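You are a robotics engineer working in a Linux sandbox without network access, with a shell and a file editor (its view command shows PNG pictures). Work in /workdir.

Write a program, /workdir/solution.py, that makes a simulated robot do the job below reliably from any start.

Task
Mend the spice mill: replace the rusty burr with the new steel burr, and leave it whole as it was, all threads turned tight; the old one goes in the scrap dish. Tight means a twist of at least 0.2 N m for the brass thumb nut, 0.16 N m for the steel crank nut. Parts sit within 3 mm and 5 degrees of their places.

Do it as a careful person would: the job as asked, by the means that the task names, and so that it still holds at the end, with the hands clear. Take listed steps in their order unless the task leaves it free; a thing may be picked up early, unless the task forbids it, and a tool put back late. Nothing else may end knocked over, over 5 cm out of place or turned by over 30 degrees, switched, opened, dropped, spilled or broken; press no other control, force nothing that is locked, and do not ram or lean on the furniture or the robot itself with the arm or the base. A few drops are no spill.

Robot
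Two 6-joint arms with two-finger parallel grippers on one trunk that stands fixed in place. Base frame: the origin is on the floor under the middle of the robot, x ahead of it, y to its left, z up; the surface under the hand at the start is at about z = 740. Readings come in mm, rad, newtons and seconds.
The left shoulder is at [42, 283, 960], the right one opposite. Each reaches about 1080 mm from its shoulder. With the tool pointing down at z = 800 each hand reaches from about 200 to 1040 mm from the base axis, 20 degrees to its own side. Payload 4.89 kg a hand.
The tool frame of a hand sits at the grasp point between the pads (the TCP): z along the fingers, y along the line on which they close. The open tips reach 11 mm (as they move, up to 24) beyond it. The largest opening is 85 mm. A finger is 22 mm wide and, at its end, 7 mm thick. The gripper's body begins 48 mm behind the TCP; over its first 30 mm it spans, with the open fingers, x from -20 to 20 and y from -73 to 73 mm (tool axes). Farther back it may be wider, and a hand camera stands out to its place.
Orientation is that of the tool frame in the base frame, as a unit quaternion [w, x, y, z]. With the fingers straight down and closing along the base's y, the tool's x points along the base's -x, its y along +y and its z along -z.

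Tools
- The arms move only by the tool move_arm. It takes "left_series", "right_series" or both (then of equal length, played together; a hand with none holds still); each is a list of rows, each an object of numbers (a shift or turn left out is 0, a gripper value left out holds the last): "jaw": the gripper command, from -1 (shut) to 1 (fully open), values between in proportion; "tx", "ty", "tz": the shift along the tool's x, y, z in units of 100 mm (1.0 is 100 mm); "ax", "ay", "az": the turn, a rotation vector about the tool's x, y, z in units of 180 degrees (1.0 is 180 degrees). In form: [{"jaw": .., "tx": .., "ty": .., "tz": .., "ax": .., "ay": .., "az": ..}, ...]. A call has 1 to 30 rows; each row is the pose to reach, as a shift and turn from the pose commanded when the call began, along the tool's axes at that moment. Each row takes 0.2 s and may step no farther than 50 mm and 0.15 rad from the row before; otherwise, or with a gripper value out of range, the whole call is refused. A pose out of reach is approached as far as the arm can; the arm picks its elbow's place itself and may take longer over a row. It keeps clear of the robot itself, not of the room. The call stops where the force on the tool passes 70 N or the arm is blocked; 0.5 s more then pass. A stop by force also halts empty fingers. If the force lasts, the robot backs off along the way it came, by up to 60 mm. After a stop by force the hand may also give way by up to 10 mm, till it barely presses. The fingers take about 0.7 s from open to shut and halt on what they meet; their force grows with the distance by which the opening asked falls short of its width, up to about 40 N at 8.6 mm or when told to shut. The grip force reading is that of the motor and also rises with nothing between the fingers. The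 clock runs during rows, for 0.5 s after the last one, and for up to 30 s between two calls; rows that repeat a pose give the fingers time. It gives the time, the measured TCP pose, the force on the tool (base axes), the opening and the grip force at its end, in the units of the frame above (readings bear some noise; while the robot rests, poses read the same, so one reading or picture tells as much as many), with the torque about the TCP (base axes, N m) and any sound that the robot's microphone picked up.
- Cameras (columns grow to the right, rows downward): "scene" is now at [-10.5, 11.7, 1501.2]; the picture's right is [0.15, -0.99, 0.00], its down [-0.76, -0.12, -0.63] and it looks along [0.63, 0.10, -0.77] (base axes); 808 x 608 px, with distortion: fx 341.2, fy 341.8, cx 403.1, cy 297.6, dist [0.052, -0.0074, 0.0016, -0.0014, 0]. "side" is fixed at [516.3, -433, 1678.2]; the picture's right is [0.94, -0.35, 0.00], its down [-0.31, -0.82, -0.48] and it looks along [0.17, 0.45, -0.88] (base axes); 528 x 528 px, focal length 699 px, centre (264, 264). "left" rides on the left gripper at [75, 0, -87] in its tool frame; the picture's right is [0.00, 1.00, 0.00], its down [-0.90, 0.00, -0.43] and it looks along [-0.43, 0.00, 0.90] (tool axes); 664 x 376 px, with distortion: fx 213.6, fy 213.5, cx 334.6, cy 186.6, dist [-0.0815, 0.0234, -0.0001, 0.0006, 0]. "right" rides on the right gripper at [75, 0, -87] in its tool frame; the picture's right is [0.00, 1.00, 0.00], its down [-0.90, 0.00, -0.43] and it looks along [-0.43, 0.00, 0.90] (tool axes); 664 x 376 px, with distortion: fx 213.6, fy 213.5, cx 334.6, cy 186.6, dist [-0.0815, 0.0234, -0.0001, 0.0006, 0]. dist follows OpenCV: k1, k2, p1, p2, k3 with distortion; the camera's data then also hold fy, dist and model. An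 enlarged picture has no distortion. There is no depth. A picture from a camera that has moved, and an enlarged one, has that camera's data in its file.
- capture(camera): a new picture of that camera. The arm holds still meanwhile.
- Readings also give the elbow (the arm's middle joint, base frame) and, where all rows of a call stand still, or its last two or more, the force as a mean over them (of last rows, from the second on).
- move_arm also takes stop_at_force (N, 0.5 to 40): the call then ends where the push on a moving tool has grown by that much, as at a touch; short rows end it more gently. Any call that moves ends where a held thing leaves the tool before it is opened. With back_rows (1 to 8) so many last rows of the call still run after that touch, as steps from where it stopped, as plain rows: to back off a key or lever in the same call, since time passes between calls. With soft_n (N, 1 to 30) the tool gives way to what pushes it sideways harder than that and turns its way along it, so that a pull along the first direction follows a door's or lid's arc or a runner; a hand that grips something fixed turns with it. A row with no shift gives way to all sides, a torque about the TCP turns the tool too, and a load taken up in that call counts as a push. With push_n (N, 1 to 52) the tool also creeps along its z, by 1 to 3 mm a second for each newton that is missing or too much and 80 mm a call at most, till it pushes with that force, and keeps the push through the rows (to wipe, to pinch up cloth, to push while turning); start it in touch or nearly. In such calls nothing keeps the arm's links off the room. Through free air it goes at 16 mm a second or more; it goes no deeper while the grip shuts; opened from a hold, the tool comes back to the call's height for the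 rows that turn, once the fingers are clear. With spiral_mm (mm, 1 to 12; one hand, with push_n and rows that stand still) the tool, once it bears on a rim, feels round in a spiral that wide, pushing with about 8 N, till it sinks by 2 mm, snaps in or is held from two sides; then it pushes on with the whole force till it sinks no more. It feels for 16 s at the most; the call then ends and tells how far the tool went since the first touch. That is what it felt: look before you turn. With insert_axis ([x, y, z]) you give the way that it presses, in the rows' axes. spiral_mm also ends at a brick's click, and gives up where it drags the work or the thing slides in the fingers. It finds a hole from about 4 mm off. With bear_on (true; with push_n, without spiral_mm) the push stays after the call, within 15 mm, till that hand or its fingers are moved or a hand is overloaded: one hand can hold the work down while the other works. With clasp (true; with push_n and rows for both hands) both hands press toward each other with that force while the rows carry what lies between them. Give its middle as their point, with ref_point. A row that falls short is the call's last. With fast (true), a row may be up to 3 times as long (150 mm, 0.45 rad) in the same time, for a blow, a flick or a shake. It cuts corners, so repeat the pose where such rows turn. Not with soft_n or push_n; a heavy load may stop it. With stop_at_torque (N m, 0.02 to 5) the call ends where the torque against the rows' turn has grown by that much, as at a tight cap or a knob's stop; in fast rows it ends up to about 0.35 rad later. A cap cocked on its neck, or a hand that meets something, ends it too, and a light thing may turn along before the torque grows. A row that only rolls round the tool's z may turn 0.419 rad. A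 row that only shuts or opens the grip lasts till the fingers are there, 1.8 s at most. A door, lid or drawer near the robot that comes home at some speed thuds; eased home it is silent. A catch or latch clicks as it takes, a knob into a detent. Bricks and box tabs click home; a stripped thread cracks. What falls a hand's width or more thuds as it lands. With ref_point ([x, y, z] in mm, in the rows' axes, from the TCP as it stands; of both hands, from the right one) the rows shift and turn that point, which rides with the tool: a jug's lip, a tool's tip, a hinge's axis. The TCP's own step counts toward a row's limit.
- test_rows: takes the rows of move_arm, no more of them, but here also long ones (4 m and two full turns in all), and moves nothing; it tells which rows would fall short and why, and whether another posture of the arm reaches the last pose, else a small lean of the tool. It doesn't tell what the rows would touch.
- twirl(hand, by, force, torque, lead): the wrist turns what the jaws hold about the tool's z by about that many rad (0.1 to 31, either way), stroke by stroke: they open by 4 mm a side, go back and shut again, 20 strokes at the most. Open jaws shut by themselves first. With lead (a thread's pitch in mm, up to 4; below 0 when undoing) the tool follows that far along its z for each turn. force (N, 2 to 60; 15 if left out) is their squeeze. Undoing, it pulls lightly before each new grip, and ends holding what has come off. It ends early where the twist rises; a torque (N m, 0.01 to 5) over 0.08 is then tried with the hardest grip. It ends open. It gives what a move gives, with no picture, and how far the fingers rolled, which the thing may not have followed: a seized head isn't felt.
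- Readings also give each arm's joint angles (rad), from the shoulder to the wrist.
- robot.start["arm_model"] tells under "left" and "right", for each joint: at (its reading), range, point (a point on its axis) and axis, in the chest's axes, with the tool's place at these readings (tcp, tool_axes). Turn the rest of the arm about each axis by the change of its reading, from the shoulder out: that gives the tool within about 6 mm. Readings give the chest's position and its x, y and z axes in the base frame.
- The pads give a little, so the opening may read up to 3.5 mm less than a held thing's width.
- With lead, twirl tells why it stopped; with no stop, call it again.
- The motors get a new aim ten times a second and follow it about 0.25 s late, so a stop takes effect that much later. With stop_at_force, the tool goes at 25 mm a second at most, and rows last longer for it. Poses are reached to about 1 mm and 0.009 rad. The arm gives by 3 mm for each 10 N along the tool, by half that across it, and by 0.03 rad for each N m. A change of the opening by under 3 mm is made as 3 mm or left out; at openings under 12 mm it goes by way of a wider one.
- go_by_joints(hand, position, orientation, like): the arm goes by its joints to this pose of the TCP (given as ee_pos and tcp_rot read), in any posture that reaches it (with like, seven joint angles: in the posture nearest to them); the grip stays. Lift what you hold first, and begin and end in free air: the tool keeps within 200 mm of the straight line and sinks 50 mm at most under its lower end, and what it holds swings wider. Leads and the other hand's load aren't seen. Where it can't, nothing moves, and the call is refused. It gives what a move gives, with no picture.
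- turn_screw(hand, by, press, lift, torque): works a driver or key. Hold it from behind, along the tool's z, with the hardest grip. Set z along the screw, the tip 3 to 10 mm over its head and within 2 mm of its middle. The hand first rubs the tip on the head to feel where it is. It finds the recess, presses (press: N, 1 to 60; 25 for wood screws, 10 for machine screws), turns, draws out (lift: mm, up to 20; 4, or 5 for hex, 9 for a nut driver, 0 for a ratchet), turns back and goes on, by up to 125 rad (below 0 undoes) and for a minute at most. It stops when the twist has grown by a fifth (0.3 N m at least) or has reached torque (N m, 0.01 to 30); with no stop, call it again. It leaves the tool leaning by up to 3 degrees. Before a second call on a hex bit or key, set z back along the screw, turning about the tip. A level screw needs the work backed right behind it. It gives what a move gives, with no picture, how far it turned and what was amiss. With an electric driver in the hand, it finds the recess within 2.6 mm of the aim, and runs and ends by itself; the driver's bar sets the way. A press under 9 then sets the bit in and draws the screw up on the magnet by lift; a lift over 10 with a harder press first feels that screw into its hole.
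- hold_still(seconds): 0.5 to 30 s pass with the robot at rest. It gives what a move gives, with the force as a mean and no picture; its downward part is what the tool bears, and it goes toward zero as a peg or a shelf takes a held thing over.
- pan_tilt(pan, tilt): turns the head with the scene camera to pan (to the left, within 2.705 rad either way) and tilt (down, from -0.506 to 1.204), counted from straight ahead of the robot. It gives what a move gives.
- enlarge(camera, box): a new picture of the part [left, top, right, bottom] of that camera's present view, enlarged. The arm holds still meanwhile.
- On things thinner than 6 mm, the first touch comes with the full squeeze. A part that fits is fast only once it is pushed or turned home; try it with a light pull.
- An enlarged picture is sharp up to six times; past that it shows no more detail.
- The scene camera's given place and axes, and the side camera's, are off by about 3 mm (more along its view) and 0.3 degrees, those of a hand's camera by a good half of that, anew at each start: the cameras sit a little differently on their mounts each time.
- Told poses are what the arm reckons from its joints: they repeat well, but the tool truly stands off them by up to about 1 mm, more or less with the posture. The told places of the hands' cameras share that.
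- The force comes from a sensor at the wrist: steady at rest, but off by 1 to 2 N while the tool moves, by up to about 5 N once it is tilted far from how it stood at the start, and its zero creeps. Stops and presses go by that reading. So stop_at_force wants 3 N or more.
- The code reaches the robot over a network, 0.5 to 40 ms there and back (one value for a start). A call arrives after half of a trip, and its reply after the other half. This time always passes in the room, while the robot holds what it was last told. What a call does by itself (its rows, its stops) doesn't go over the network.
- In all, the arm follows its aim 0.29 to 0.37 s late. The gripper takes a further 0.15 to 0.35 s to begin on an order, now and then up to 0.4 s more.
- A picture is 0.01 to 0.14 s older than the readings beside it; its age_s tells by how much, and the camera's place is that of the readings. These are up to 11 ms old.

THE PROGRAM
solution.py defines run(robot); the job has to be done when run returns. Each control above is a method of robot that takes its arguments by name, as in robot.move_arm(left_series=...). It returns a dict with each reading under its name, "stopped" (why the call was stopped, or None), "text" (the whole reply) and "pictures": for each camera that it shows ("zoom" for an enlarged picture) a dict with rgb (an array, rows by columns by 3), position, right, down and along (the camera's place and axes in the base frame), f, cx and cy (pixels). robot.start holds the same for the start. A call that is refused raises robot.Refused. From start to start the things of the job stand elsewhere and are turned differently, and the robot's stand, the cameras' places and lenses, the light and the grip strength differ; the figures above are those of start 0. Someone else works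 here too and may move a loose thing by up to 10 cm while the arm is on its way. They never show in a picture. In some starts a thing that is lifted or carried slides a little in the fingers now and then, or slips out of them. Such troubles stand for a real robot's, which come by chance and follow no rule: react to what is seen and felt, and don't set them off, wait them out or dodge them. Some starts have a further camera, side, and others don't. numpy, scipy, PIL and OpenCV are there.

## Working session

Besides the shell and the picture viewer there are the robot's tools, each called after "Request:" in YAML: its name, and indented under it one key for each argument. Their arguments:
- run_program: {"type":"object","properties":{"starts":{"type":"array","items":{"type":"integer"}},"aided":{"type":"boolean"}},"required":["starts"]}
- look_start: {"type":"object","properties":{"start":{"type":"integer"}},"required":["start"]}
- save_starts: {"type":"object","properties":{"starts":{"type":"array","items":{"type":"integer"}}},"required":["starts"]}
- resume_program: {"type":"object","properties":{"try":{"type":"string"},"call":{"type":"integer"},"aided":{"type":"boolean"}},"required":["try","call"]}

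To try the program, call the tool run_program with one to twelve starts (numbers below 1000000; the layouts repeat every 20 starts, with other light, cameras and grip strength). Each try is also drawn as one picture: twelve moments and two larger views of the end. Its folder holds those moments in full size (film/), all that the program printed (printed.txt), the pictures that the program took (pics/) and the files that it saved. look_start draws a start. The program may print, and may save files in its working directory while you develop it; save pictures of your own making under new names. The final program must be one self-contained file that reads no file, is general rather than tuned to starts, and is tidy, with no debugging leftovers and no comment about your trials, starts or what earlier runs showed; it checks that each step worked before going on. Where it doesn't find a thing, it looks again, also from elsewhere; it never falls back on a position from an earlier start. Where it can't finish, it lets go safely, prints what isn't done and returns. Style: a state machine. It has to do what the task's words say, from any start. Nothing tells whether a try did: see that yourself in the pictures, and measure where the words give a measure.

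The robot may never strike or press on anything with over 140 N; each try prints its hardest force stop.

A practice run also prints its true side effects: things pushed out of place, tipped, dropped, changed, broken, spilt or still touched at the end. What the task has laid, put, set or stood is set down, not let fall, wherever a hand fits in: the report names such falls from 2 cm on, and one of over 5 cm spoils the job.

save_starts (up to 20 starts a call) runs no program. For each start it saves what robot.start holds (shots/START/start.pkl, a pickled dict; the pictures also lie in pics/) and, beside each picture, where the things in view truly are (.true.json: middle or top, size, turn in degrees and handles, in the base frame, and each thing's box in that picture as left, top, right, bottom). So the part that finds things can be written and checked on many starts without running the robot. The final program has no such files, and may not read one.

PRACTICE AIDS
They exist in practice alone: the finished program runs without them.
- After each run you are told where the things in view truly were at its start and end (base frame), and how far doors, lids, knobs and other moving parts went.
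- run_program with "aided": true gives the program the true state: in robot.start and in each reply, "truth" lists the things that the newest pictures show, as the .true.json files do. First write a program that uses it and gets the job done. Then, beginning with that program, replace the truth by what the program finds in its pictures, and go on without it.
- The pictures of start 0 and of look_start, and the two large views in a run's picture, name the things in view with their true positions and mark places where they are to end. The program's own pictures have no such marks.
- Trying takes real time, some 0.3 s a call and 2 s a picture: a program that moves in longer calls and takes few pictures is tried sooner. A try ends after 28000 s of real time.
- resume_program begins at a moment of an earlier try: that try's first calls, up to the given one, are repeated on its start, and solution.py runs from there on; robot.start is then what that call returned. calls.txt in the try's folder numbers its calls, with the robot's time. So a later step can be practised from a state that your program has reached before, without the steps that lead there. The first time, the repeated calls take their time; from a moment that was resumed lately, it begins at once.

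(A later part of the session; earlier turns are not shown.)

```bash
cd /workdir && cat dev/parts/40_arm.py dev/parts/20_models.py
```

```text
# ---------------------------------------------------------------- the arms

class Setback(Exception):
    """A step didn't work and may be tried again."""


class Slipped(Setback):
    """The held part has left the fingers."""


class FellShort(Setback):
    """A pose lies beyond the arm's reach."""


class Unavailable(Setback):
    """A part can't be found, or no hand can get at it."""


class Impasse(Exception):
    """The job can't go on."""


DOWN = pose(pitch=math.pi)
WRIST_LIMIT = 2.85


def pointing_down(point, yaw):
    return pose(*point, yaw) @ DOWN


def backed(tool, distance):
    return tool @ pose(z=-distance)


def jaw_for(opening):
    return float(np.clip(opening / 42.5 - 1, -1, 1))


class Arm:
    """One arm with its gripper and camera.

    `aim` is the commanded tool pose, `at` the measured one, `holding` the width of what it carries.
    """

    def __init__(self, robot, side):
        self.robot, self.side = robot, side
        self.outboard = 1 if side == "left" else -1
        self.base = np.add(robot.start["chest position"], robot.start["arm_model"][side]["point"][0])
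        self.camera = robot.start["pictures"][side]
        self.mount = np.eye(4)
        self.calibrated = False
        self.holding = 0.0
        self.balked = []            # leaning poses that proved to be out of reach
        self.read(robot.start)
        self.aim = self.at

    def read(self, reply):
        w, x, y, z = reply[self.side + "_tcp_rot"]
        self.at = twist(reply[self.side + "_ee_pos"], Rotation.from_quat([x, y, z, w]).as_rotvec())
        self.force = np.array(reply[self.side + "_contact_force"])
        self.torque = np.array(reply[self.side + "_ft_torque"])
        self.opening = reply[self.side + "_opening"]

    # Reach

    def wrist(self, point, along):
        """For a tool at this point and direction: the wrist's axes at no roll, and its two inner joints."""
        centre = point - 242 * along
        x, y, _ = centre - self.base
        heading = math.atan2(y, x) + self.outboard * math.asin(133 / max(math.hypot(x, y), 134))
        left = np.array([-math.sin(heading), math.cos(heading), 0])
        outward = unit(np.cross(along, left))
        bend = centre - 100 * outward
        return outward, np.cross(outward, along), (bend, bend + self.outboard * 133 * left)

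    def roll_of(self, tool):
        outward, sideways, _ = self.wrist(tool[:3, 3], tool[:3, 2])
        return math.atan2(-tool[:3, 0] @ sideways, -tool[:3, 0] @ outward)

    def rolled(self, point, roll, along=-UP):
        """The tool pose at this point and direction, with the wrist rolled by this much."""
        point = np.asarray(point, float)
        outward, sideways, _ = self.wrist(point, along)
        x = -math.cos(roll) * outward - math.sin(roll) * sideways
        tool = pose(*point)
        tool[:3, :3] = np.column_stack([x, np.cross(along, x), along])
        return tool

    def reaches(self, *tools):
        for tool in tools:
            bend, elbow_end = self.wrist(tool[:3, 3], tool[:3, 2])[2]
            x, y, _ = backed(tool, 242)[:3, 3] - self.base
            across = -self.outboard * math.atan2(y, x)
            if not (190 < np.linalg.norm(elbow_end - self.base) < 795 and math.hypot(x, y) > 250 and across < 1.15
                    and bend[0] > 190 and abs(self.roll_of(tool)) < WRIST_LIMIT):
                return False
            if any(np.abs((tool - other)[:3, 2:] * [242, 1]).max() < 60 for other in self.balked):
                return False
        return True

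    def reaches_down(self, *points):
        return self.reaches(*[self.rolled(point, 0) for point in points])

    def lifted(self, tool, height):
        """The tool pose at this height at least, drawn toward the shoulder as far as reach demands."""
        high = raised(tool, max(height - tool[2, 3], 0))
        inward = unit((self.base - tool[:3, 3]) * [1, 1, 0])
        return next(filter(self.reaches, (pose(*shift * inward) @ high for shift in range(0, 200, 20))), high)

    def body(self, tool, opening):
        """The solids of hand and wrist with the tool at this pose."""
        joints = self.wrist(tool[:3, 3], tool[:3, 2])[2]
        return placed(gripper(opening) + HAND_BACK, tool) + [(WRIST_JOINT, pose(*joint)) for joint in joints]

    def way(self, start, end, step, turn):
        """Poses on the straight line between two, which never roll the wrist through its stop."""
        rolls = self.roll_of(start), self.roll_of(end)

        def between(share):
            mix = (1 - share) * start + share * end
            return self.rolled(mix[:3, 3], (1 - share) * rolls[0] + share * rolls[1], unit(mix[:3, 2]))

        probes = [between(share) for share in np.linspace(0, 1, 9)]
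        angle = 8 * max(np.linalg.norm(turn_of(inverse(a) @ b)) for a, b in zip(probes, probes[1:]))
        count = math.ceil(max(np.linalg.norm(end[:3, 3] - start[:3, 3]) / step, angle / turn, 1))
        return [between(k / count) for k in range(1, count + 1)]

    # Moving

    def play(self, rows, end=None, **options):
        """Runs rows that lead to the end pose. Returns why they were stopped, or None."""
        reply = self.robot.move_arm(**{self.side + "_series": rows}, **options)
        self.read(reply)
        stop = reply["stopped"]
        if "out of reach" in reply["text"] and end is not None and tilt_of(end @ DOWN) > 0.3:
            self.balked.append(end)
        self.aim = self.at if stop or "push_n" in options else self.aim if end is None else end
        if "left the tool" in (stop or "") or self.opening < self.holding - 4:
            self.holding = 0.0
            raise Slipped("it slipped out of the fingers")
        return stop

    def follow(self, tools, opening=None, **options):
        """Goes through these poses, one for each row."""
        while tools:
            rows = []
            for tool in tools[:30]:
                change = inverse(self.aim) @ tool
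                turn = turn_of(change)
                if rows and np.linalg.norm(turn) > 2.6:
                    break
                rows.append(dict(zip(("tx", "ty", "tz", "ax", "ay", "az"),
                                     map(float, [*change[:3, 3] / 100, *turn / math.pi]))))
                if opening is not None:
                    rows[-1]["jaw"] = jaw_for(opening)
            stop = self.play(rows, tools[len(rows) - 1], **options)
            if stop:
                return stop
            tools = tools[len(rows):]
        return None

    def move(self, *corners, opening=None, step=45.0, brisk=False):
        """Goes through free air by these corners, and corrects what the readings show to be missing."""
        for _ in range(2):
            tools, start = [], self.aim
            for corner in corners:
                if np.abs(corner - start).max() > 1e-3:
                    tools += self.way(start, corner, *((55.0, 0.36) if brisk else (step, 0.13))) + [corner]
                    start = corner
            stop = self.follow(tools or [start], opening, **({"fast": True} if brisk else {}))
            lag = inverse(self.at) @ self.aim
            self.aim = self.at @ twist(limited(lag[:3, 3], 0.6), limited(turn_of(lag), 0.005))
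            miss = np.linalg.norm(self.at[:3, 3] - start[:3, 3])
            if stop or miss < (8.0 if brisk else 1.5):
                break
            corners = [start]
        if stop:
            raise Setback(f"the {self.side} arm was stopped: {stop}")
        if miss > 8:
            raise FellShort(f"the {self.side} arm fell {miss:.0f} mm short")

    def feel(self, goal, force=4.0, step=5.0):
        """Goes slowly to the goal or to a touch. Tells whether it touched."""
        return bool(self.follow(self.way(self.aim, goal, step, 0.05), stop_at_force=force))

    def grip(self, opening):
        self.holding = 0.0
        self.play([{"jaw": jaw_for(opening)}])

    def turn(self, angle, rise=0.0, opening=None, rate=0.41, **options):
        """Sets the fingers, then rolls the tool, counterclockwise as seen from behind it."""
        count = math.ceil(abs(angle) / rate)
        rows = [] if opening is None else [{"jaw": jaw_for(opening)}]
        rows += [{"az": -angle * k / count / math.pi, "tz": -rise * k / count / 100} for k in range(1, count + 1)]
        return self.play(rows, self.aim @ pose(z=-rise, yaw=-angle), **options)

    def spiral(self, width):
        """Feels round for a hole under a light push."""
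        self.play([{}] * 3, push_n=6, spiral_mm=width)

    def wiggle(self, angle):
        """Rocks the tool about its axis under a light push."""
        shares = np.sin(np.linspace(0, math.tau, 13)[1:])
        self.play([{"az": float(share * angle / math.pi)} for share in shares], push_n=4)

    # Looking

    def look(self, target=None, zoom=1.0, held=()):
        """A picture of the hand's camera, enlarged about the target. `held` is in the tool frame."""
        if target is None:
            picture = self.robot.capture(camera=self.side)["pictures"][self.side]
        else:
            x, y, z = carry(inverse(self.at), target) - LENS
            depth = max(0.902 * z - 0.431 * x, 20)
            size = np.array(self.camera["rgb"].shape[1::-1])
            middle = self.camera["f"] * np.array([y, -0.902 * x - 0.431 * z]) / depth
            half = size / zoom / 2
            middle = np.clip(middle + [self.camera["cx"], self.camera["cy"]], half, size - half)
            box = [int(value) for value in (*(middle - half), *(middle + half))]
            picture = self.robot.enlarge(camera=self.side, box=box)["pictures"]["zoom"]
        return View(picture, self.mount, placed([*gripper(self.opening), *held], self.at))


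# ---------------------------------------------------------------- the things of the job
# Millimetres, with z up from each thing's foot. The mill's studs and the hopper's tabs lie along y.

STUD_Y = 82.3
PLATE_TOP, STUD_TOP, SPINDLE_TOP = 102.0, 117.0, 193.0
CASE = pose(yaw=math.pi / 4)
WELL = pose(x=20, z=122, pitch=-1.88)      # the middle of a nut that stands on its rim and leans on the burr

MILL = shape(
    (Block(72.3, 72.3, (2, 9), 0.2), CASE),
    (Block(65.0, 65.0, (9, 93), 0.0), CASE),
    (Block(74.9, 74.9, (93, 100), 0.5), CASE),
    (Block(70.0, 70.0, (93, 102), 0.0), CASE),
    ring(20.9, 26.6, 102, 108.9),
    Lathe((0, 102), (4, 102), (4, 192), (0, 193)),
    *[(Lathe((0, 102), (3, 102), (3, 116), (0, 117)), pose(y=y)) for y in (-STUD_Y, STUD_Y)])

BURR = shape(
    Lathe((4.6, 0), (18.5, 0), (11.2, 22), (4.6, 22), weight=0.4),
    Lathe((4.6, 22), (9.5, 22), (9.5, 66.6), (4.6, 66.6), weight=0.7),
    Block(6.35, 6.35, (66.6, 77), 1.5),
    ring(0, 4.6, 76.9, 77, 1.0))

HOPPER = shape(
    Lathe((27.5, 0), (30, 0), (30, 12), (43, 45.5), (41.1, 45.5), (27.5, 12)),
    ring(10.1, 15.1, 38, 63),
    *[(solid, pose(yaw=yaw)) for yaw in (0, math.pi) for solid in (
        Block(5, (14, 40), (38, 41.4), 0.5),
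        Block(11, (28, 93), (0, 2.5)))],
    *[(ring(0, 3.8, 2.4, 2.5, 0.5), pose(y=y)) for y in (-STUD_Y, STUD_Y)])

CRANK = shape(
    ring(0, 15.7, 0, 11),
    Block(6.62, 6.62, (0, 0.1)),
    Block(6.62, 6.62, (10.9, 11)),
    Block((14, 87.7), 6.8, (0.3, 4.1)),
    (Lathe((0, 4), (7, 4), (7, 10.5), (13, 19), (12.5, 31.5), (9.5, 36), (0, 36), weight=0.4), pose(x=80)))
CRANK_HUB = shape(ring(7.3, 15.7, 0, 11))

STEEL_NUT = shape(ring(4.2, 13.2, 4, 14), ring(8, 13.8, 4.6, 13.4, 0.3), ring(4.2, 9.8, 0, 4, 0.6))
BRASS_NUT = shape(ring(3.2, 12.2, 3.6, 16), ring(8, 12.8, 4.6, 15.4, 0.3), ring(3.2, 9.1, 0, 3.6, 0.6))

DISH_FLOOR = 4.0
DISH = shape(
    Block(66, 46, (0, DISH_FLOOR), 0.0),
    *[(solid, pose(yaw=side * math.pi / 2)) for side, (half, out) in enumerate([(70, 50), (50, 70)] * 2)
      for solid in (Block(half - 12, (out, out + 0.01), (25, 25.01), 0.25),
                    Block(half - 14, (out - 2, out - 1.99), (1, 1.01), 0.12),
                    Block(half - 3, (out - 4, out - 2.5), (0, 24.5), 0.0))])

BOARD = shape(Block(55, 50, (0, 7.5)), ring(0, 3.5, 8, 20, 0.5))

LEAFLET = shape((Block(212, 0.5, (0, 303)), pose(y=-90, roll=-0.524)), Block(212, (-90, 100), (0, 1), 0.5))


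# The hand, in the tool frame.

LENS = np.array([75.0, 0.0, -87.0])
HAND_BACK = shape(Block((38, 97), 24, (-112, -70)), *[ring(0, 45, z - 50, z) for z in (-80, -160, -240)])
WRIST_JOINT = Block(50, 50, 50)
FINGER_SOLIDS = 6               # the fingers come first among the hand's solids


def tip_reach(opening):
    """How far the finger tips stand beyond the TCP."""
    return float(np.interp(opening, [0, 30, 60, 85], [24.5, 23.5, 19, 11]))


def gripper(opening):
    """Fingers and palm at this opening."""
    tip, pad = tip_reach(opening), opening / 2
    finger = (Block(11, (pad, pad + 7), (tip - 38, tip)),
              Block(13, (pad + 5, pad + 16), (tip - 46, tip - 11)),
              Block(19, (max(pad - 5, 0), pad + 30), (-78, tip - 38)))
    return shape(*[(solid, pose(yaw=yaw)) for yaw in (0, math.pi) for solid in finger],
                 Block(20, 45, (-78, -48)))
```

```bash
cd /workdir && cat dev/parts/50_world.py
```

```text
# ---------------------------------------------------------------- what is known of the table

FLAT = pose(z=TABLE_Z)
PITCH = 1.0


@dataclass
class Hold:
    """A round stretch of a part, along its z, that the fingers can take."""
    centre: tuple
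    width: float
    length: float


@dataclass(eq=False)
class Part:
    """A part of the mill. It is on the mill, in a hand, loose at `pose`, or lost."""
    name: str
    solids: list
    core: list                  # its solids that are round about z
    seat: np.ndarray            # its pose on the mill
    grip_z: float               # height of the TCP over its foot in a grasp from above
    holds: list                 # the usual one first
    releases: tuple             # tilts at which it may be let go on the way to standing it up
    period: float = 0.0         # the turn after which it fits again; 0 if it is round
    turns: float = 0.0          # about how many turns of thread hold it
    torque: float = 0.0         # the twist at which it is tight
    redness: tuple = (-9, 9)    # how much redder than the table it may look
    on_mill: bool = True
    settled: bool = True        # checked on its seat, or set down by the hand
    lift: float = 0.0           # how far up its thread it stands
    pose: np.ndarray = None
    in_hand: np.ndarray = None  # its pose in the tool frame
    last_seen: np.ndarray = None

    @property
    def width(self):
        return self.holds[0].width

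    @property
    def lost(self):
        return not self.on_mill and self.pose is None and self.in_hand is None

    @property
    def peg_top(self):
        """The top of the spindle or stud that it goes on, over the table."""
        return SPINDLE_TOP if abs(self.seat[1, 3]) < 1 else STUD_TOP

    @cached_property
    def radius(self):
        """Half the length of the room that it takes on the table."""
        return np.abs(points_on(placed(self.solids, resting(self.solids)))[:, :2]).max()

    def middle(self, at):
        points = points_on(placed(self.solids, at))
        return (points.min(0) + points.max(0)) / 2

    @cached_property
    def centre(self):
        """The middle of its core, in its own frame."""
        heights = points_on(self.core)[:, 2]
        return (heights.min() + heights.max()) / 2 * UP

    @cached_property
    def attitudes(self):
        """Poses of its core over the origin on a level top, with the axis in all directions."""
        size = np.linalg.norm(points_on(self.core) - self.centre, axis=1).max()
        step = math.pi / 2 / max(3, round(size / 7))
        return [rest for tilt in np.arange(0, math.pi + 0.01, step) for rest in
                yaws(resting(self.core, pose(pitch=tilt)[:3, 2]), math.tau, step / (math.sin(tilt) + 1e-6))]

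    def turned(self, spin=0.0, over=False):
        """The change of its pose by a turn about its axis, and perhaps upside down."""
        return pose(*self.centre, spin, math.pi * over) @ pose(*-self.centre)

    def lose(self, at):
        self.on_mill, self.settled, self.pose, self.in_hand, self.last_seen = False, False, None, None, at


def nut(name, solids, seat, rim, **facts):
    return Part(name, solids, solids, seat, 25, [rim], releases=(0, 0.35, math.pi / 2), **facts)


def burr(name, **facts):
    return Part(name, BURR, BURR[:2], pose(z=PLATE_TOP), 66, [Hold((0, 0, 48), 19, 36)], releases=(0,),
                period=math.pi / 2, **facts)


class World:
    """Where the mill, its parts and the things around it are."""

    def __init__(self):
        self.steel_nut = nut("steel crank nut", STEEL_NUT, pose(z=180), Hold((0, 0, 9), 27.5, 10),
                             turns=7.3, torque=0.16)
        self.brass_nuts = [nut("brass thumb nut", BRASS_NUT, pose(0, y, 105), Hold((0, 0, 10), 26, 12),
                               turns=6.4, torque=0.2) for y in (STUD_Y, -STUD_Y)]
        self.crank = Part("crank", CRANK, CRANK_HUB, pose(z=168.6), 25,
                          [Hold((0, 0, 5.5), 31, 11), Hold((80, 0, 25.5), 26, 12)],
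                          releases=(0, 0.35, 1.2), period=math.tau)
        self.hopper = Part("hopper", HOPPER, HOPPER[:2], pose(z=PLATE_TOP), 68,
                           [Hold((0, 0, 54), 30, 18), Hold((0, 0, 6), 60, 12)],
                           releases=(0, 0.3, 1.29), period=math.pi)
        self.old_burr = burr("rusty burr", redness=(-0.05, 9))
        self.new_burr = burr("steel burr", redness=(-9, 0.08), on_mill=False)
        self.parts = [self.steel_nut, *self.brass_nuts, self.crank, self.hopper, self.old_burr, self.new_burr]
        self.mill = self.dish = self.board = self.leaflet = self.table = None

    def seat_of(self, part, lift=0.0):
        return raised(self.mill @ part.seat, lift)

    def pose_of(self, part):
        return self.seat_of(part, part.lift) if part.on_mill else part.pose

    def assembly(self, *without):
        """The mill with the parts that are on it, in its own frame."""
        return MILL + [solid for part in self.parts if part.on_mill and part not in without
                       for solid in placed(part.solids, raised(part.seat, part.lift))]

    def solids(self, *without):
        """All known solids but those of the given parts and shapes."""
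        things = [(self.assembly(*without), self.mill), (DISH, self.dish), (BOARD, self.board),
                  (LEAFLET, self.leaflet), *[(part.solids, part.pose) for part in self.parts if part not in without]]
        return [solid for solids, at in things if at is not None and not any(solids is other for other in without)
                for solid in placed(solids, at)]

    def obstacles(self, *without):
        return self.solids(*without) + ([] if self.table is None else self.table.clutter)

    def on_table(self, part):
        """Whether the part lies on the table and clear of the dish."""
        if part.pose is None:
            return False
        points = points_on(placed(part.solids, part.pose))
        return points[:, 2].min() < TABLE_Z + 2.5 and distance_to(placed(DISH, self.dish), points).min() > 5

    def in_dish(self, part):
        if part.pose is None:
            return False
        points = points_on(placed(part.solids, inverse(self.dish) @ part.pose))
        return (np.abs(points[:, :2]).max(0) < (68, 48)).all() and points[:, 2].min() < DISH_FLOOR + 4

    def free_places(self, part, arms):
        """Places on bare table where the part could wait, near the mill and away from the edge first."""
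        table = self.table
        cells = table.cells[::3, ::3].reshape(-1, 3)
        to_edge, to_clutter = (grid[::3, ::3].ravel() for grid in (table.to_edge, table.to_clutter))
        size = min(part.radius, 60)
        room = np.minimum(to_clutter, distance_to(self.solids(part), cells + 4 * UP)) - size
        to_mill = np.linalg.norm(cells - self.mill[:3, 3], axis=1)
        cost = (to_mill + 4 * np.maximum(size + 195 - to_mill, 0)
                + 3 * np.maximum(220 - to_edge, 0) + 5 * np.maximum(65 - room, 0))
        cost[(room < 15) | (to_edge < size + 40)] = np.inf
        while np.isfinite(cost.min()):
            cell = cells[cost.argmin()]
            cost[np.linalg.norm(cells - cell, axis=1) < 25] = np.inf
            if all(arm.reaches_down(cell + 20 * UP, cell + 330 * UP) for arm in arms):
                yield pose(*cell)


# ---------------------------------------------------------------- grasps

SLACK = 15.0
HOVER = 55.0
STEEP = math.cos(math.radians(64))


@dataclass
class Grasp:
    """A tool pose in a part's frame, what the fingers take there, and how the part is to be set down."""
    tool: np.ndarray
    hold: Hold
    rest: np.ndarray

    @property
    def width(self):
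        return self.hold.width


def headroom(tool, hand):
    """How high the hand's points stay over z = 0, less a margin that grows away from the finger tips."""
    return (carry(tool, hand)[:, 2] - np.clip(0.12 * (hand[:, 2].max() - hand[:, 2]), 0, 12)).min()


def room_for(world, arm, part, grasp):
    """How much room the open hand has on its way to the grasp, less a margin behind the fingers."""
    tool = world.pose_of(part) @ grasp.tool
    if not arm.reaches(tool, backed(tool, HOVER)) or lowest(placed(gripper(grasp.width), tool)) < TABLE_Z:
        return -math.inf
    others, room = world.solids(part), math.inf
    for back in (0, HOVER / 2, HOVER):
        body = arm.body(backed(tool, back), grasp.width + SLACK)
        room = min(room, gap(body[:FINGER_SOLIDS], others), gap(body[FINGER_SOLIDS:], others) - 8)
    return room


def grasp_from_above(world, arm, part, to_mill):
    """The best grasp along the axis of an upright part, or None. It may have to suit the seat as well."""
    at = world.pose_of(part)
    if tilt_of(at) > 0.6:
        return None
    if part is world.crank:
        turns = [side + off for side in (math.pi, 0) for off in (0, 0.3, -0.3)]
    else:
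        turns = np.arange(0, math.tau, math.pi / 8)
    options = []
    for turn in turns:
        grasp = Grasp(pointing_down(part.grip_z * UP, turn), part.holds[0], resting(part.solids))
        room = room_for(world, arm, part, grasp)
        seated = [world.seat_of(part) @ pose(yaw=yaw) @ grasp.tool for yaw in seat_turns(part)]
        if room > 1.0 and (not to_mill or any(arm.reaches(tool, raised(tool, 100)) for tool in seated)):
            skew = abs(wrap(turn, min(part.period, math.pi))) if part.period else 0
            options.append((min(room, 20) - 20 * skew - 2 * abs(arm.roll_of(at @ grasp.tool)), grasp))
    return max(options, key=lambda option: option[0], default=(0, None))[1]


def seat_turns(part):
    """The turns about its axis in which a part fits its seat."""
    return np.arange(0, math.tau - 0.1, part.period or math.pi / 6)


def slanted_tools(part, at):
    """Tool poses round each hold of a part, in its frame, as deep as what bears it allows, each with its flaws."""
    up, floor = at[2, :3], max(lowest(placed(part.solids, at)), TABLE_Z)
    turns = math.atan2(up[1], up[0]) + np.arange(0, math.tau, math.pi / 12)
    for hold in part.holds:
        hand, tip = points_on(gripper(hold.width) + HAND_BACK), tip_reach(hold.width)
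        axis = hold.centre + np.outer(spread(hold.length, 1.0) - 0.5, hold.length * UP)
        for turn, pitch in product(turns, np.radians(np.arange(-175, 181, 5))):
            frame = pose(*hold.centre, turn, pitch) @ DOWN
            sideways, steepness = abs(up @ frame[:3, 1]), -up @ frame[:3, 2]
            if sideways > 0.3 or steepness < STEEP:
                continue
            for shift in (-9, -4.5, 0, 4.5, 9):
                tool = frame @ pose(x=shift, z=-tip)
                deepest = min((headroom(raised(at @ tool, -floor), hand) - 1.5) / steepness, 11)
                for depth in (deepest, deepest - 4):
                    x, _, z = carry(inverse(backed(tool, -depth)), axis).T
                    contact = np.clip(np.minimum(11 - np.abs(x), tip - z) / 3, 0, 1).sum()
                    if depth > 0 and contact > 4:
                        flaws = 20 * sideways + 30 * (1 - steepness) ** 2 - min(contact, 24) - 0.3 * depth
                        yield hold, hand, backed(tool, -depth), flaws


def grasp_aslant(world, arm, part):
    """The grasp that stands a part up best, or else just moves it as it lies; None if there is none."""
    at = world.pose_of(part)
    as_it_lies, upright = resting(part.solids, at[2, :3]), part.middle(resting(part.solids))[2]
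    options, rests = [], {}
    for hold, hand, tool, flaws in slanted_tools(part, at):
        ways = [(100, as_it_lies)]
        bearing = round(math.atan2(-tool[1, 2], -tool[0, 2]), 2)
        for tilt in part.releases:
            if tilt > max(tilt_of(at) - 0.7, 0):
                continue
            if (bearing, tilt) not in rests:
                rest = resting(part.solids, pose(yaw=bearing, pitch=tilt)[:3, 2])
                rests[bearing, tilt] = rest, (part.middle(rest)[2] - upright) * (part.radius > 50)
            rest, fall = rests[bearing, tilt]
            steepness = -(rest @ tool)[2, 2]
            short = max(-headroom(rest @ tool, hand), 0) if steepness > STEEP and fall < 18 else math.inf
            if short < 5:
                ways.append((25 * tilt + fall + short + 30 * (1 - steepness) ** 2, rest))
        flaws_there, rest = min(ways, key=lambda way: way[0])
        options.append((flaws + flaws_there, Grasp(tool, hold, rest)))
    others, least, best = world.solids(part), math.inf, None
    for flaws, grasp in sorted(options, key=lambda option: option[0]):
        if flaws >= least:
            break
        tool, centre = at @ grasp.tool, carry(at, [grasp.hold.centre])
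        snug, wide = (placed(gripper(grasp.width + slack), grasp.tool) for slack in (4, SLACK))
        if not arm.reaches(tool) or hidden(others, centre, carry(backed(tool, HOVER), LENS))[0]:
            continue
        room = distance_to(others, carry(at, points_on(wide)[::4])).min()
        if room > 1.5 and flaws + max(12 - room, 0) < least and gap(snug + wide, part.solids, 2) > 0.5:
            room = room_for(world, arm, part, grasp)
            if room > 1.5 and flaws + max(12 - room, 0) < least:
                least, best = flaws + max(12 - room, 0), grasp
    return best
```

```bash
cd /workdir && cat dev/parts/55_workplace.py
```

```text
# ---------------------------------------------------------------- getting about and finding things

CEILING = TABLE_Z + 330
DOUBTFUL, SURE = 0.43, 0.56     # support of a match


class Workplace:
    """The robot at the table."""

    def __init__(self, robot):
        self.robot = robot
        self.world = World()
        self.arms = Arm(robot, "left"), Arm(robot, "right")

    # Getting about

    def held(self):
        """The solids in the hand, in the tool frame."""
        return [solid for part in self.world.parts if part.in_hand is not None
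                for solid in placed(part.solids, part.in_hand)]

    def body(self, tool, opening):
        return self.arm.body(tool, opening) + placed(self.held(), tool)

    def travel(self, goal, opening=None):
        """Takes the hand to the goal, going no higher than the things on the way demand."""
        arm, obstacles = self.arm, self.world.obstacles()
        height = max(arm.aim[2, 3], goal[2, 3])
        while True:
            corners = [arm.lifted(tool, height) for tool in (arm.aim, goal)]
            bodies = (self.body(tool, max(arm.opening, opening or 0))
                      for tool in [corners[0], *arm.way(*corners, 25.0, 0.25)])
            if height > CEILING or all(lowest(body) > TABLE_Z + 20 and gap(body, obstacles, 14) >= 14
                                       for body in bodies):
                break
            height += 25
        if height - goal[2, 3] > 40:
            arm.move(*corners, opening=opening, brisk=not arm.holding)
            arm.move(goal, step=30.0)
        else:
            arm.move(*corners, goal, opening=opening, brisk=not arm.holding)

    def park(self, arm):
        """Takes an empty hand up and out of the way."""
        rest = arm.rolled([430, arm.outboard * 600, CEILING + 50], 0)
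        with suppress(FellShort):
            arm.move(arm.lifted(arm.aim, CEILING), rest, brisk=True)

    def arm_for(self, point):
        """An arm that reaches this point from above, the one in use first."""
        return next((arm for arm in (self.arm, *self.arms) if arm.reaches_down(point)), self.arm)

    def use(self, arm):
        if arm is not self.arm:
            self.park(self.arm)
            self.arm = arm
        if not arm.calibrated and arm.reaches_down(carry(self.world.mill, 300 * UP)):
            self.calibrate()

    # Taking pictures

    def views_around(self, point, height, zoom, rolls=(-1.4, 0, 1.4)):
        """Pictures of a point from several sides, with the hand about this high over it."""
        arm, views, obstacles = self.arm, [], self.world.obstacles()
        inward, ahead = unit((arm.base - point) * [1, 1, 0]), np.array([1.0, 0, 0])
        shifts = [*np.outer((0, -60, 60, 120, 200), inward), *np.outer((70, 140), ahead)]
        opening = None if arm.holding else 85
        for roll in sorted(rolls, reverse=arm.roll_of(arm.aim) > 0):
            tools = (arm.rolled(point + (height + lift) * UP + shift, roll)
                     for lift in (0, 60, 120) for shift in shifts)
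            tool = next((tool for tool in tools if arm.reaches(tool)
                         and gap(self.body(tool, opening or arm.opening), obstacles) > 20), None)
            if tool is not None:
                with suppress(FellShort):
                    self.travel(tool, opening)
                views.append(arm.look(point if zoom > 1 else None, zoom, self.held()))
        return views

    def look_at(self, part, at):
        """A picture of a part and what is around it, from where the hand is."""
        close = part.radius < 50 and apart(at, self.world.mill) > 110
        return self.arm.look(part.middle(at), 2.5 if close else 1.6, self.held())

    def overviews(self):
        """Sets of pictures of the whole table, the scene camera's first: those at hand, then new ones."""
        robot, pictures = self.robot, self.robot.start["pictures"]
        yield [View(pictures["scene"])] + [View(pictures[arm.side], arm.mount, placed(gripper(85), arm.at))
                                           for arm in self.arms]
        for pan, side, roll in ((0.0, 250, 0.0), (0.3, 420, 1.5), (-0.3, 150, -1.5)):
            views = []
            for arm in self.arms:
                arm.move(arm.lifted(arm.aim, CEILING),
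                         arm.rolled([560, arm.outboard * side, CEILING + 70], arm.outboard * roll), opening=85)
                views.append(arm.look())
                self.park(arm)
            robot.pan_tilt(pan=pan, tilt=0.88)
            yield [View(robot.capture(camera="scene")["pictures"]["scene"]), *views]

    # The mill and the things around it

    def read_overview(self, views):
        """Finds what is still unknown of the mill, the leaflet, the table, the dish and the board."""
        world = self.world
        if world.mill is None:
            bare = world.assembly(world.crank, world.old_burr)
            match = best_of(search(bare, yaws(FLAT, math.pi, 0.13), views, (250, 900, -450, 600), 10))
            if match.support < 0.33:
                return
            world.mill = match.pose
            self.sight_crank(views)
        if world.leaflet is None:
            match = best_of(search(LEAFLET, yaws(FLAT @ pose(yaw=-math.pi / 2), 2.0, 0.07), views,
                                   (550, 1250, -450, 650), 14, world.solids()))
            world.leaflet = match.pose if match.support > 0.33 else None
        world.table = TableMap(views[0], world.mill[:3, 3], world.solids())
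        if world.dish is None:
            world.dish = self.search_flat(DISH, views, world.table.area)
        if world.board is None:
            world.board = self.search_flat(BOARD, views, world.table.area)

    def search_flat(self, solids, views, area):
        """Finds the white dish or the blue board by outline and colour. Gives its pose, or None."""
        world = self.world
        others = world.solids(solids)
        inside = np.array([(x, y, 6.0) for x in (-45, -30, 30, 45) for y in (-25, 0, 25)])
        for match in search(solids, yaws(FLAT, math.pi, 0.15), views, area, 8, others, count=14):
            colour = colour_at(views, carry(match.pose, inside), others)
            if match.support > 0.33 and colour is not None:
                red, _, blue = colour - world.table.wood
                if (red > 0 and blue - red > 0.3) if solids is DISH else (red < -0.3 and blue - red > 0.7):
                    return match.pose
        return None

    def sight_crank(self, views):
        """Finds which way the crank points on the mill, and with it the square of the burr."""
        world, crank = self.world, self.world.crank
        rests = yaws(pose(z=TABLE_Z + crank.seat[2, 3]), math.tau, 0.08)
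        match = best_of(fit(CRANK, guess, views, 6, (2, 2, 0.5, 0.01, 0.01, 1), world.solids(crank))
                        for guess in guesses(CRANK, rests, views, around(world.mill, 2), 4))
        for part in (crank, world.old_burr, world.new_burr):
            part.seat = pose(z=part.seat[2, 3], yaw=yaw_of(inverse(world.mill) @ match.pose))
        return match.support > 0.4

    def calibrate(self):
        """Works out how the hand's camera sits on its mount, from pictures all round the mill."""
        arm, world = self.arm, self.world
        for _ in range(3):
            views = []
            for roll, side, height in ((-2.3, 0, 265), (-0.8, 35, 300), (0.8, -35, 300), (2.3, 0, 265)):
                tool = arm.rolled(carry(world.mill, height * UP), roll) @ pose(y=side)
                if arm.reaches(tool):
                    self.travel(tool, 85)
                    views.append(arm.look(carry(world.mill, 130 * UP), 1.5))
            match = fit(world.assembly(), world.mill, views, 7, mount=arm.mount)
            if match.support > 0.55:
                world.mill, arm.calibrated = match.pose, True
                return views
            arm.mount[:] = np.eye(4)
            self.search_mill()
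        raise Impasse("the mill can't be seen clearly")

    def sight_mill(self, views):
        """Updates the mill's pose from pictures, or else searches for it. Tells whether it had stayed put."""
        world = self.world
        match = fit(world.assembly(), world.mill, views, 4)
        if match.support < 0.65:
            match = best_of([match, *(fit(world.assembly(), match.pose, views, reach) for reach in (4, 12))])
        if match.support < 0.45:
            self.search_mill()
            return False
        stayed = apart(match.pose, world.mill) < 6
        world.mill = match.pose
        return stayed

    def search_mill(self):
        arm, world = self.arm, self.world
        arm.move(arm.lifted(arm.aim, CEILING))
        for radius, rolls in ((130, (-1.2, 1.2)), (300, (-2.4, 0, 2.4))):
            views = self.views_around(world.mill[:3, 3], 370, 1, rolls)
            rests = yaws(FLAT @ rotation(world.mill), math.pi, 0.13)
            match = best_of(search(world.assembly(), rests, views, around(world.mill, radius), 8))
            if match.support > 0.36:
                world.mill = match.pose
                return
        raise Impasse("the mill can't be found")

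    def sight_dish(self, view):
        """Updates the dish's pose from a picture, or else searches for it. Tells whether it had stayed put."""
        world, before = self.world, self.world.dish
        match = fit(DISH, before, [view], 10, others=world.solids(DISH))
        if match.support > 0.5:
            world.dish = match.pose
            return apart(match.pose, before) < 12
        for radius, height in ((130, 230), (300, 330)):
            views = self.views_around(before[:3, 3], height, 1, (-1.2, 1.2))
            found = self.search_flat(DISH, views, around(before, radius))
            if found is not None:
                world.dish = found
                return False
        raise Impasse("the scrap dish can't be found")

    # Loose parts

    def sight_loose(self, part, guess):
        """Looks for a loose part where it should be. Notes its pose, or that it is lost."""
        view = self.look_at(part, guess)
        match = best_of(fit(part.solids, guess, [view], reach, STAYED, self.world.solids(part)) for reach in (5, 12))
        if match.merit / 2 > (DOUBTFUL if apart(match.pose, guess) < 1.5 else SURE):
            part.pose = match.pose
        else:
            part.lose(guess)

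    def is_taken(self, part, at):
        """Whether a known thing stands where the part's core would be; crank and hopper go round the spindle."""
        centre = at @ pose(*part.centre)
        threaded = part.radius > 50 and apart(centre, self.world.mill) < 25
        return not threaded and distance_to(self.world.solids(), centre[None, :3, 3])[0] < 5

    def has_colour(self, part, at, views):
        """Whether the thing at this pose is as red as the part should be."""
        colour = colour_at(views, carry(at, ring(0, 0.3 * part.width, -8, 8).points + part.holds[0].centre))
        redness = 0 if colour is None else (colour - self.world.table.wood) @ [1, -1, 0]
        return part.redness[0] < redness < part.redness[1]

    def likeliest(self, part, matches, views):
        """The best match that doesn't sink into what bears it; set upright if the pictures bear that out."""
        others = self.world.solids()

        def worth(match):
            points = points_on(placed(part.solids, match.pose))
            sunk = -min(distance_to(others, points).min(), points[:, 2].min() - TABLE_Z, -1)
            return match.merit - 0.08 * min(sunk, 4)

        best = max(matches, key=worth, default=Match(np.eye(4)))
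        if tilt_of(best.pose) > 0.2:
            return best
        upright = fit(part.solids, pose(*best.pose[:3, 3], yaw_of(best.pose)), views, 3, LEVEL, others)
        if upright.pose[2, 3] < TABLE_Z + 2.5:
            upright.pose[2, 3] = TABLE_Z
        return upright if upright.support > best.support - 0.04 else best

    def search_part(self, part, views, area, level, height, step):
        """Matches of a part in any attitude up to this height over a level: first of its core, then of its spin."""
        others, matches, cores = self.world.solids(), [], []
        for view in views:
            view.explain(others)

        def misfit(at):
            return -sum(agreement(placed(part.solids, at), np.zeros((1, 3)), view, step)[0] for view in views)

        rests = [raised(rest, level) for rest in part.attitudes]
        for core in search(part.core, rests, views, area, step, others, FREE, 12, height):
            ends = carry(core.pose, [part.centre - 10 * UP, part.centre + 10 * UP])
            is_new = all(np.abs(ends - other).max() > 2 for other in cores)
            if core.weakest > 0.25 and is_new and not self.is_taken(part, core.pose):
                cores.append(ends)
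                for over in (False, True):
                    spins = part.period * spread(part.period, 0.15)
                    at = min((core.pose @ part.turned(spin, over) for spin in spins), key=misfit)
                    matches.append(fit(part.solids, at, views, 1.5 * step, FREE, others))
        return sorted(matches, key=lambda match: -match.merit)

    def examine(self, part, guess):
        """The best match of a part near a guess, in close pictures from several sides."""
        world, middle = self.world, part.middle(guess)
        foot = lowest(placed(part.solids, guess))
        self.use(self.arm_for(middle + 100 * UP))
        views = self.views_around(middle, middle[2] - foot + 80, 2.2 if part.radius < 50 else 1.5)
        level = max(lowest(placed(part.core, guess)) - 8, TABLE_Z)
        match = self.likeliest(part, [
            fit(part.solids, guess, views, 5, FREE, world.solids()),
            *self.search_part(part, views, around(guess @ pose(*part.centre), 14), level, 18, 2.5)], views)
        on_clutter = distance_to(world.table.clutter, part.middle(match.pose)[None])[0] < 0
        if (self.is_taken(part, match.pose) or not self.has_colour(part, match.pose, views)
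                or on_clutter and match.weakest < SURE):
            return Match(guess)
        return match

    def sightings_in(self, part, views, area, level, height):
        """Searches pictures for the part, and examines the likeliest things that they show."""
        examined = []
        for match in self.search_part(part, views, area, level, height, 4 + part.radius / 40):
            middle = part.middle(match.pose)
            if match.weakest > 0.25 and len(examined) < 2 and all(math.dist(middle, other) > 20 for other in examined):
                examined.append(middle)
                yield self.examine(part, match.pose)

    def sightings_on_mill(self, part):
        """Looks for the part on its own spindle or stud, in the well round the burr, and anywhere on the mill."""
        world = self.world
        for _ in range(2):
            views = self.views_around(carry(world.mill, 130 * UP), 160, 1.5, (-2, 0, 2))
            if self.sight_mill(views):
                break
        seat, others = world.seat_of(part), world.solids()
        if not any(other.on_mill and np.allclose(other.seat, part.seat) for other in world.parts):
            rests = [rest for lift in (0, 6, 12)
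                     for rest in yaws(pose(z=seat[2, 3] + lift), part.period, 2 / max(part.radius / 4, 8))]
            yield self.likeliest(part, [fit(part.solids, guess, views, 5, LOOSE, others)
                                        for guess in guesses(part.solids, rests, views, around(seat, 8), 3)], views)
        if part.turns:
            leaning = [world.mill @ rest @ pose(*-part.centre) @ part.turned(over=over)
                       for rest in yaws(WELL, math.tau, 0.35) for over in (False, True)]
            matches = (fit(part.solids, at, views, 4, SETTLED, others) for at in leaning)
            match = best_of(match for match in matches if not self.is_taken(part, match.pose))
            if match.weakest > DOUBTFUL:
                yield self.examine(part, match.pose)
        yield from self.sightings_in(part, views, around(world.mill, 105), TABLE_Z + PLATE_TOP, 90)

    def sightings_on_table(self, part, place):
        point = np.array([*place[:2, 3], TABLE_Z])
        self.use(self.arm_for(point + 270 * UP))
        yield from self.sightings_in(part, self.views_around(point, 270, 1.5), around(place, 170), TABLE_Z, 20)

    def sightings(self, part):
        """Matches of a lost part: where it was last seen, then on the mill and the table, nearby places first."""
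        world = self.world
        last = next(at for at in (part.last_seen, world.board, world.mill) if at is not None)
        solids = placed(part.solids, last)
        at_rest = lowest(solids) < TABLE_Z + 8 or gap(solids, world.solids()) < 3
        if last is part.last_seen and at_rest and apart(last, world.seat_of(part)) > 10:
            yield self.examine(part, last)
        x0, x1, y0, y1 = world.table.area
        places = [last, *[pose(x, y) for y in np.arange(y0 + 170, y1, 300) for x in (x0 + 150, x0 + 450)]]
        searches = [(apart(world.mill, last) - 150, self.sightings_on_mill(part)),
                    *[(apart(place, last), self.sightings_on_table(part, place)) for place in places]]
        for _, matches in sorted(searches, key=lambda item: item[0]):
            yield from matches

    def hunt(self, part):
        """Searches for a lost part until it is seen for sure, and notes where it is."""
        best = Match(np.eye(4))
        for match in self.sightings(part):
            best = best_of([best, match])
            if best.weakest > SURE:
                break
        if best.weakest < DOUBTFUL:
            raise Unavailable(f"the {part.name} can't be found")
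        off = inverse(self.world.seat_of(part)) @ best.pose
        fits = part.turns or (off[2, 3] < 3 and abs(wrap(yaw_of(off), part.period)) < 0.15)
        if fits and apart(off, FLAT) < 3 and tilt_of(off) < 0.15:
            part.on_mill, part.lift = True, float(np.clip(off[2, 3], 0, part.turns))
        else:
            part.pose = best.pose
```

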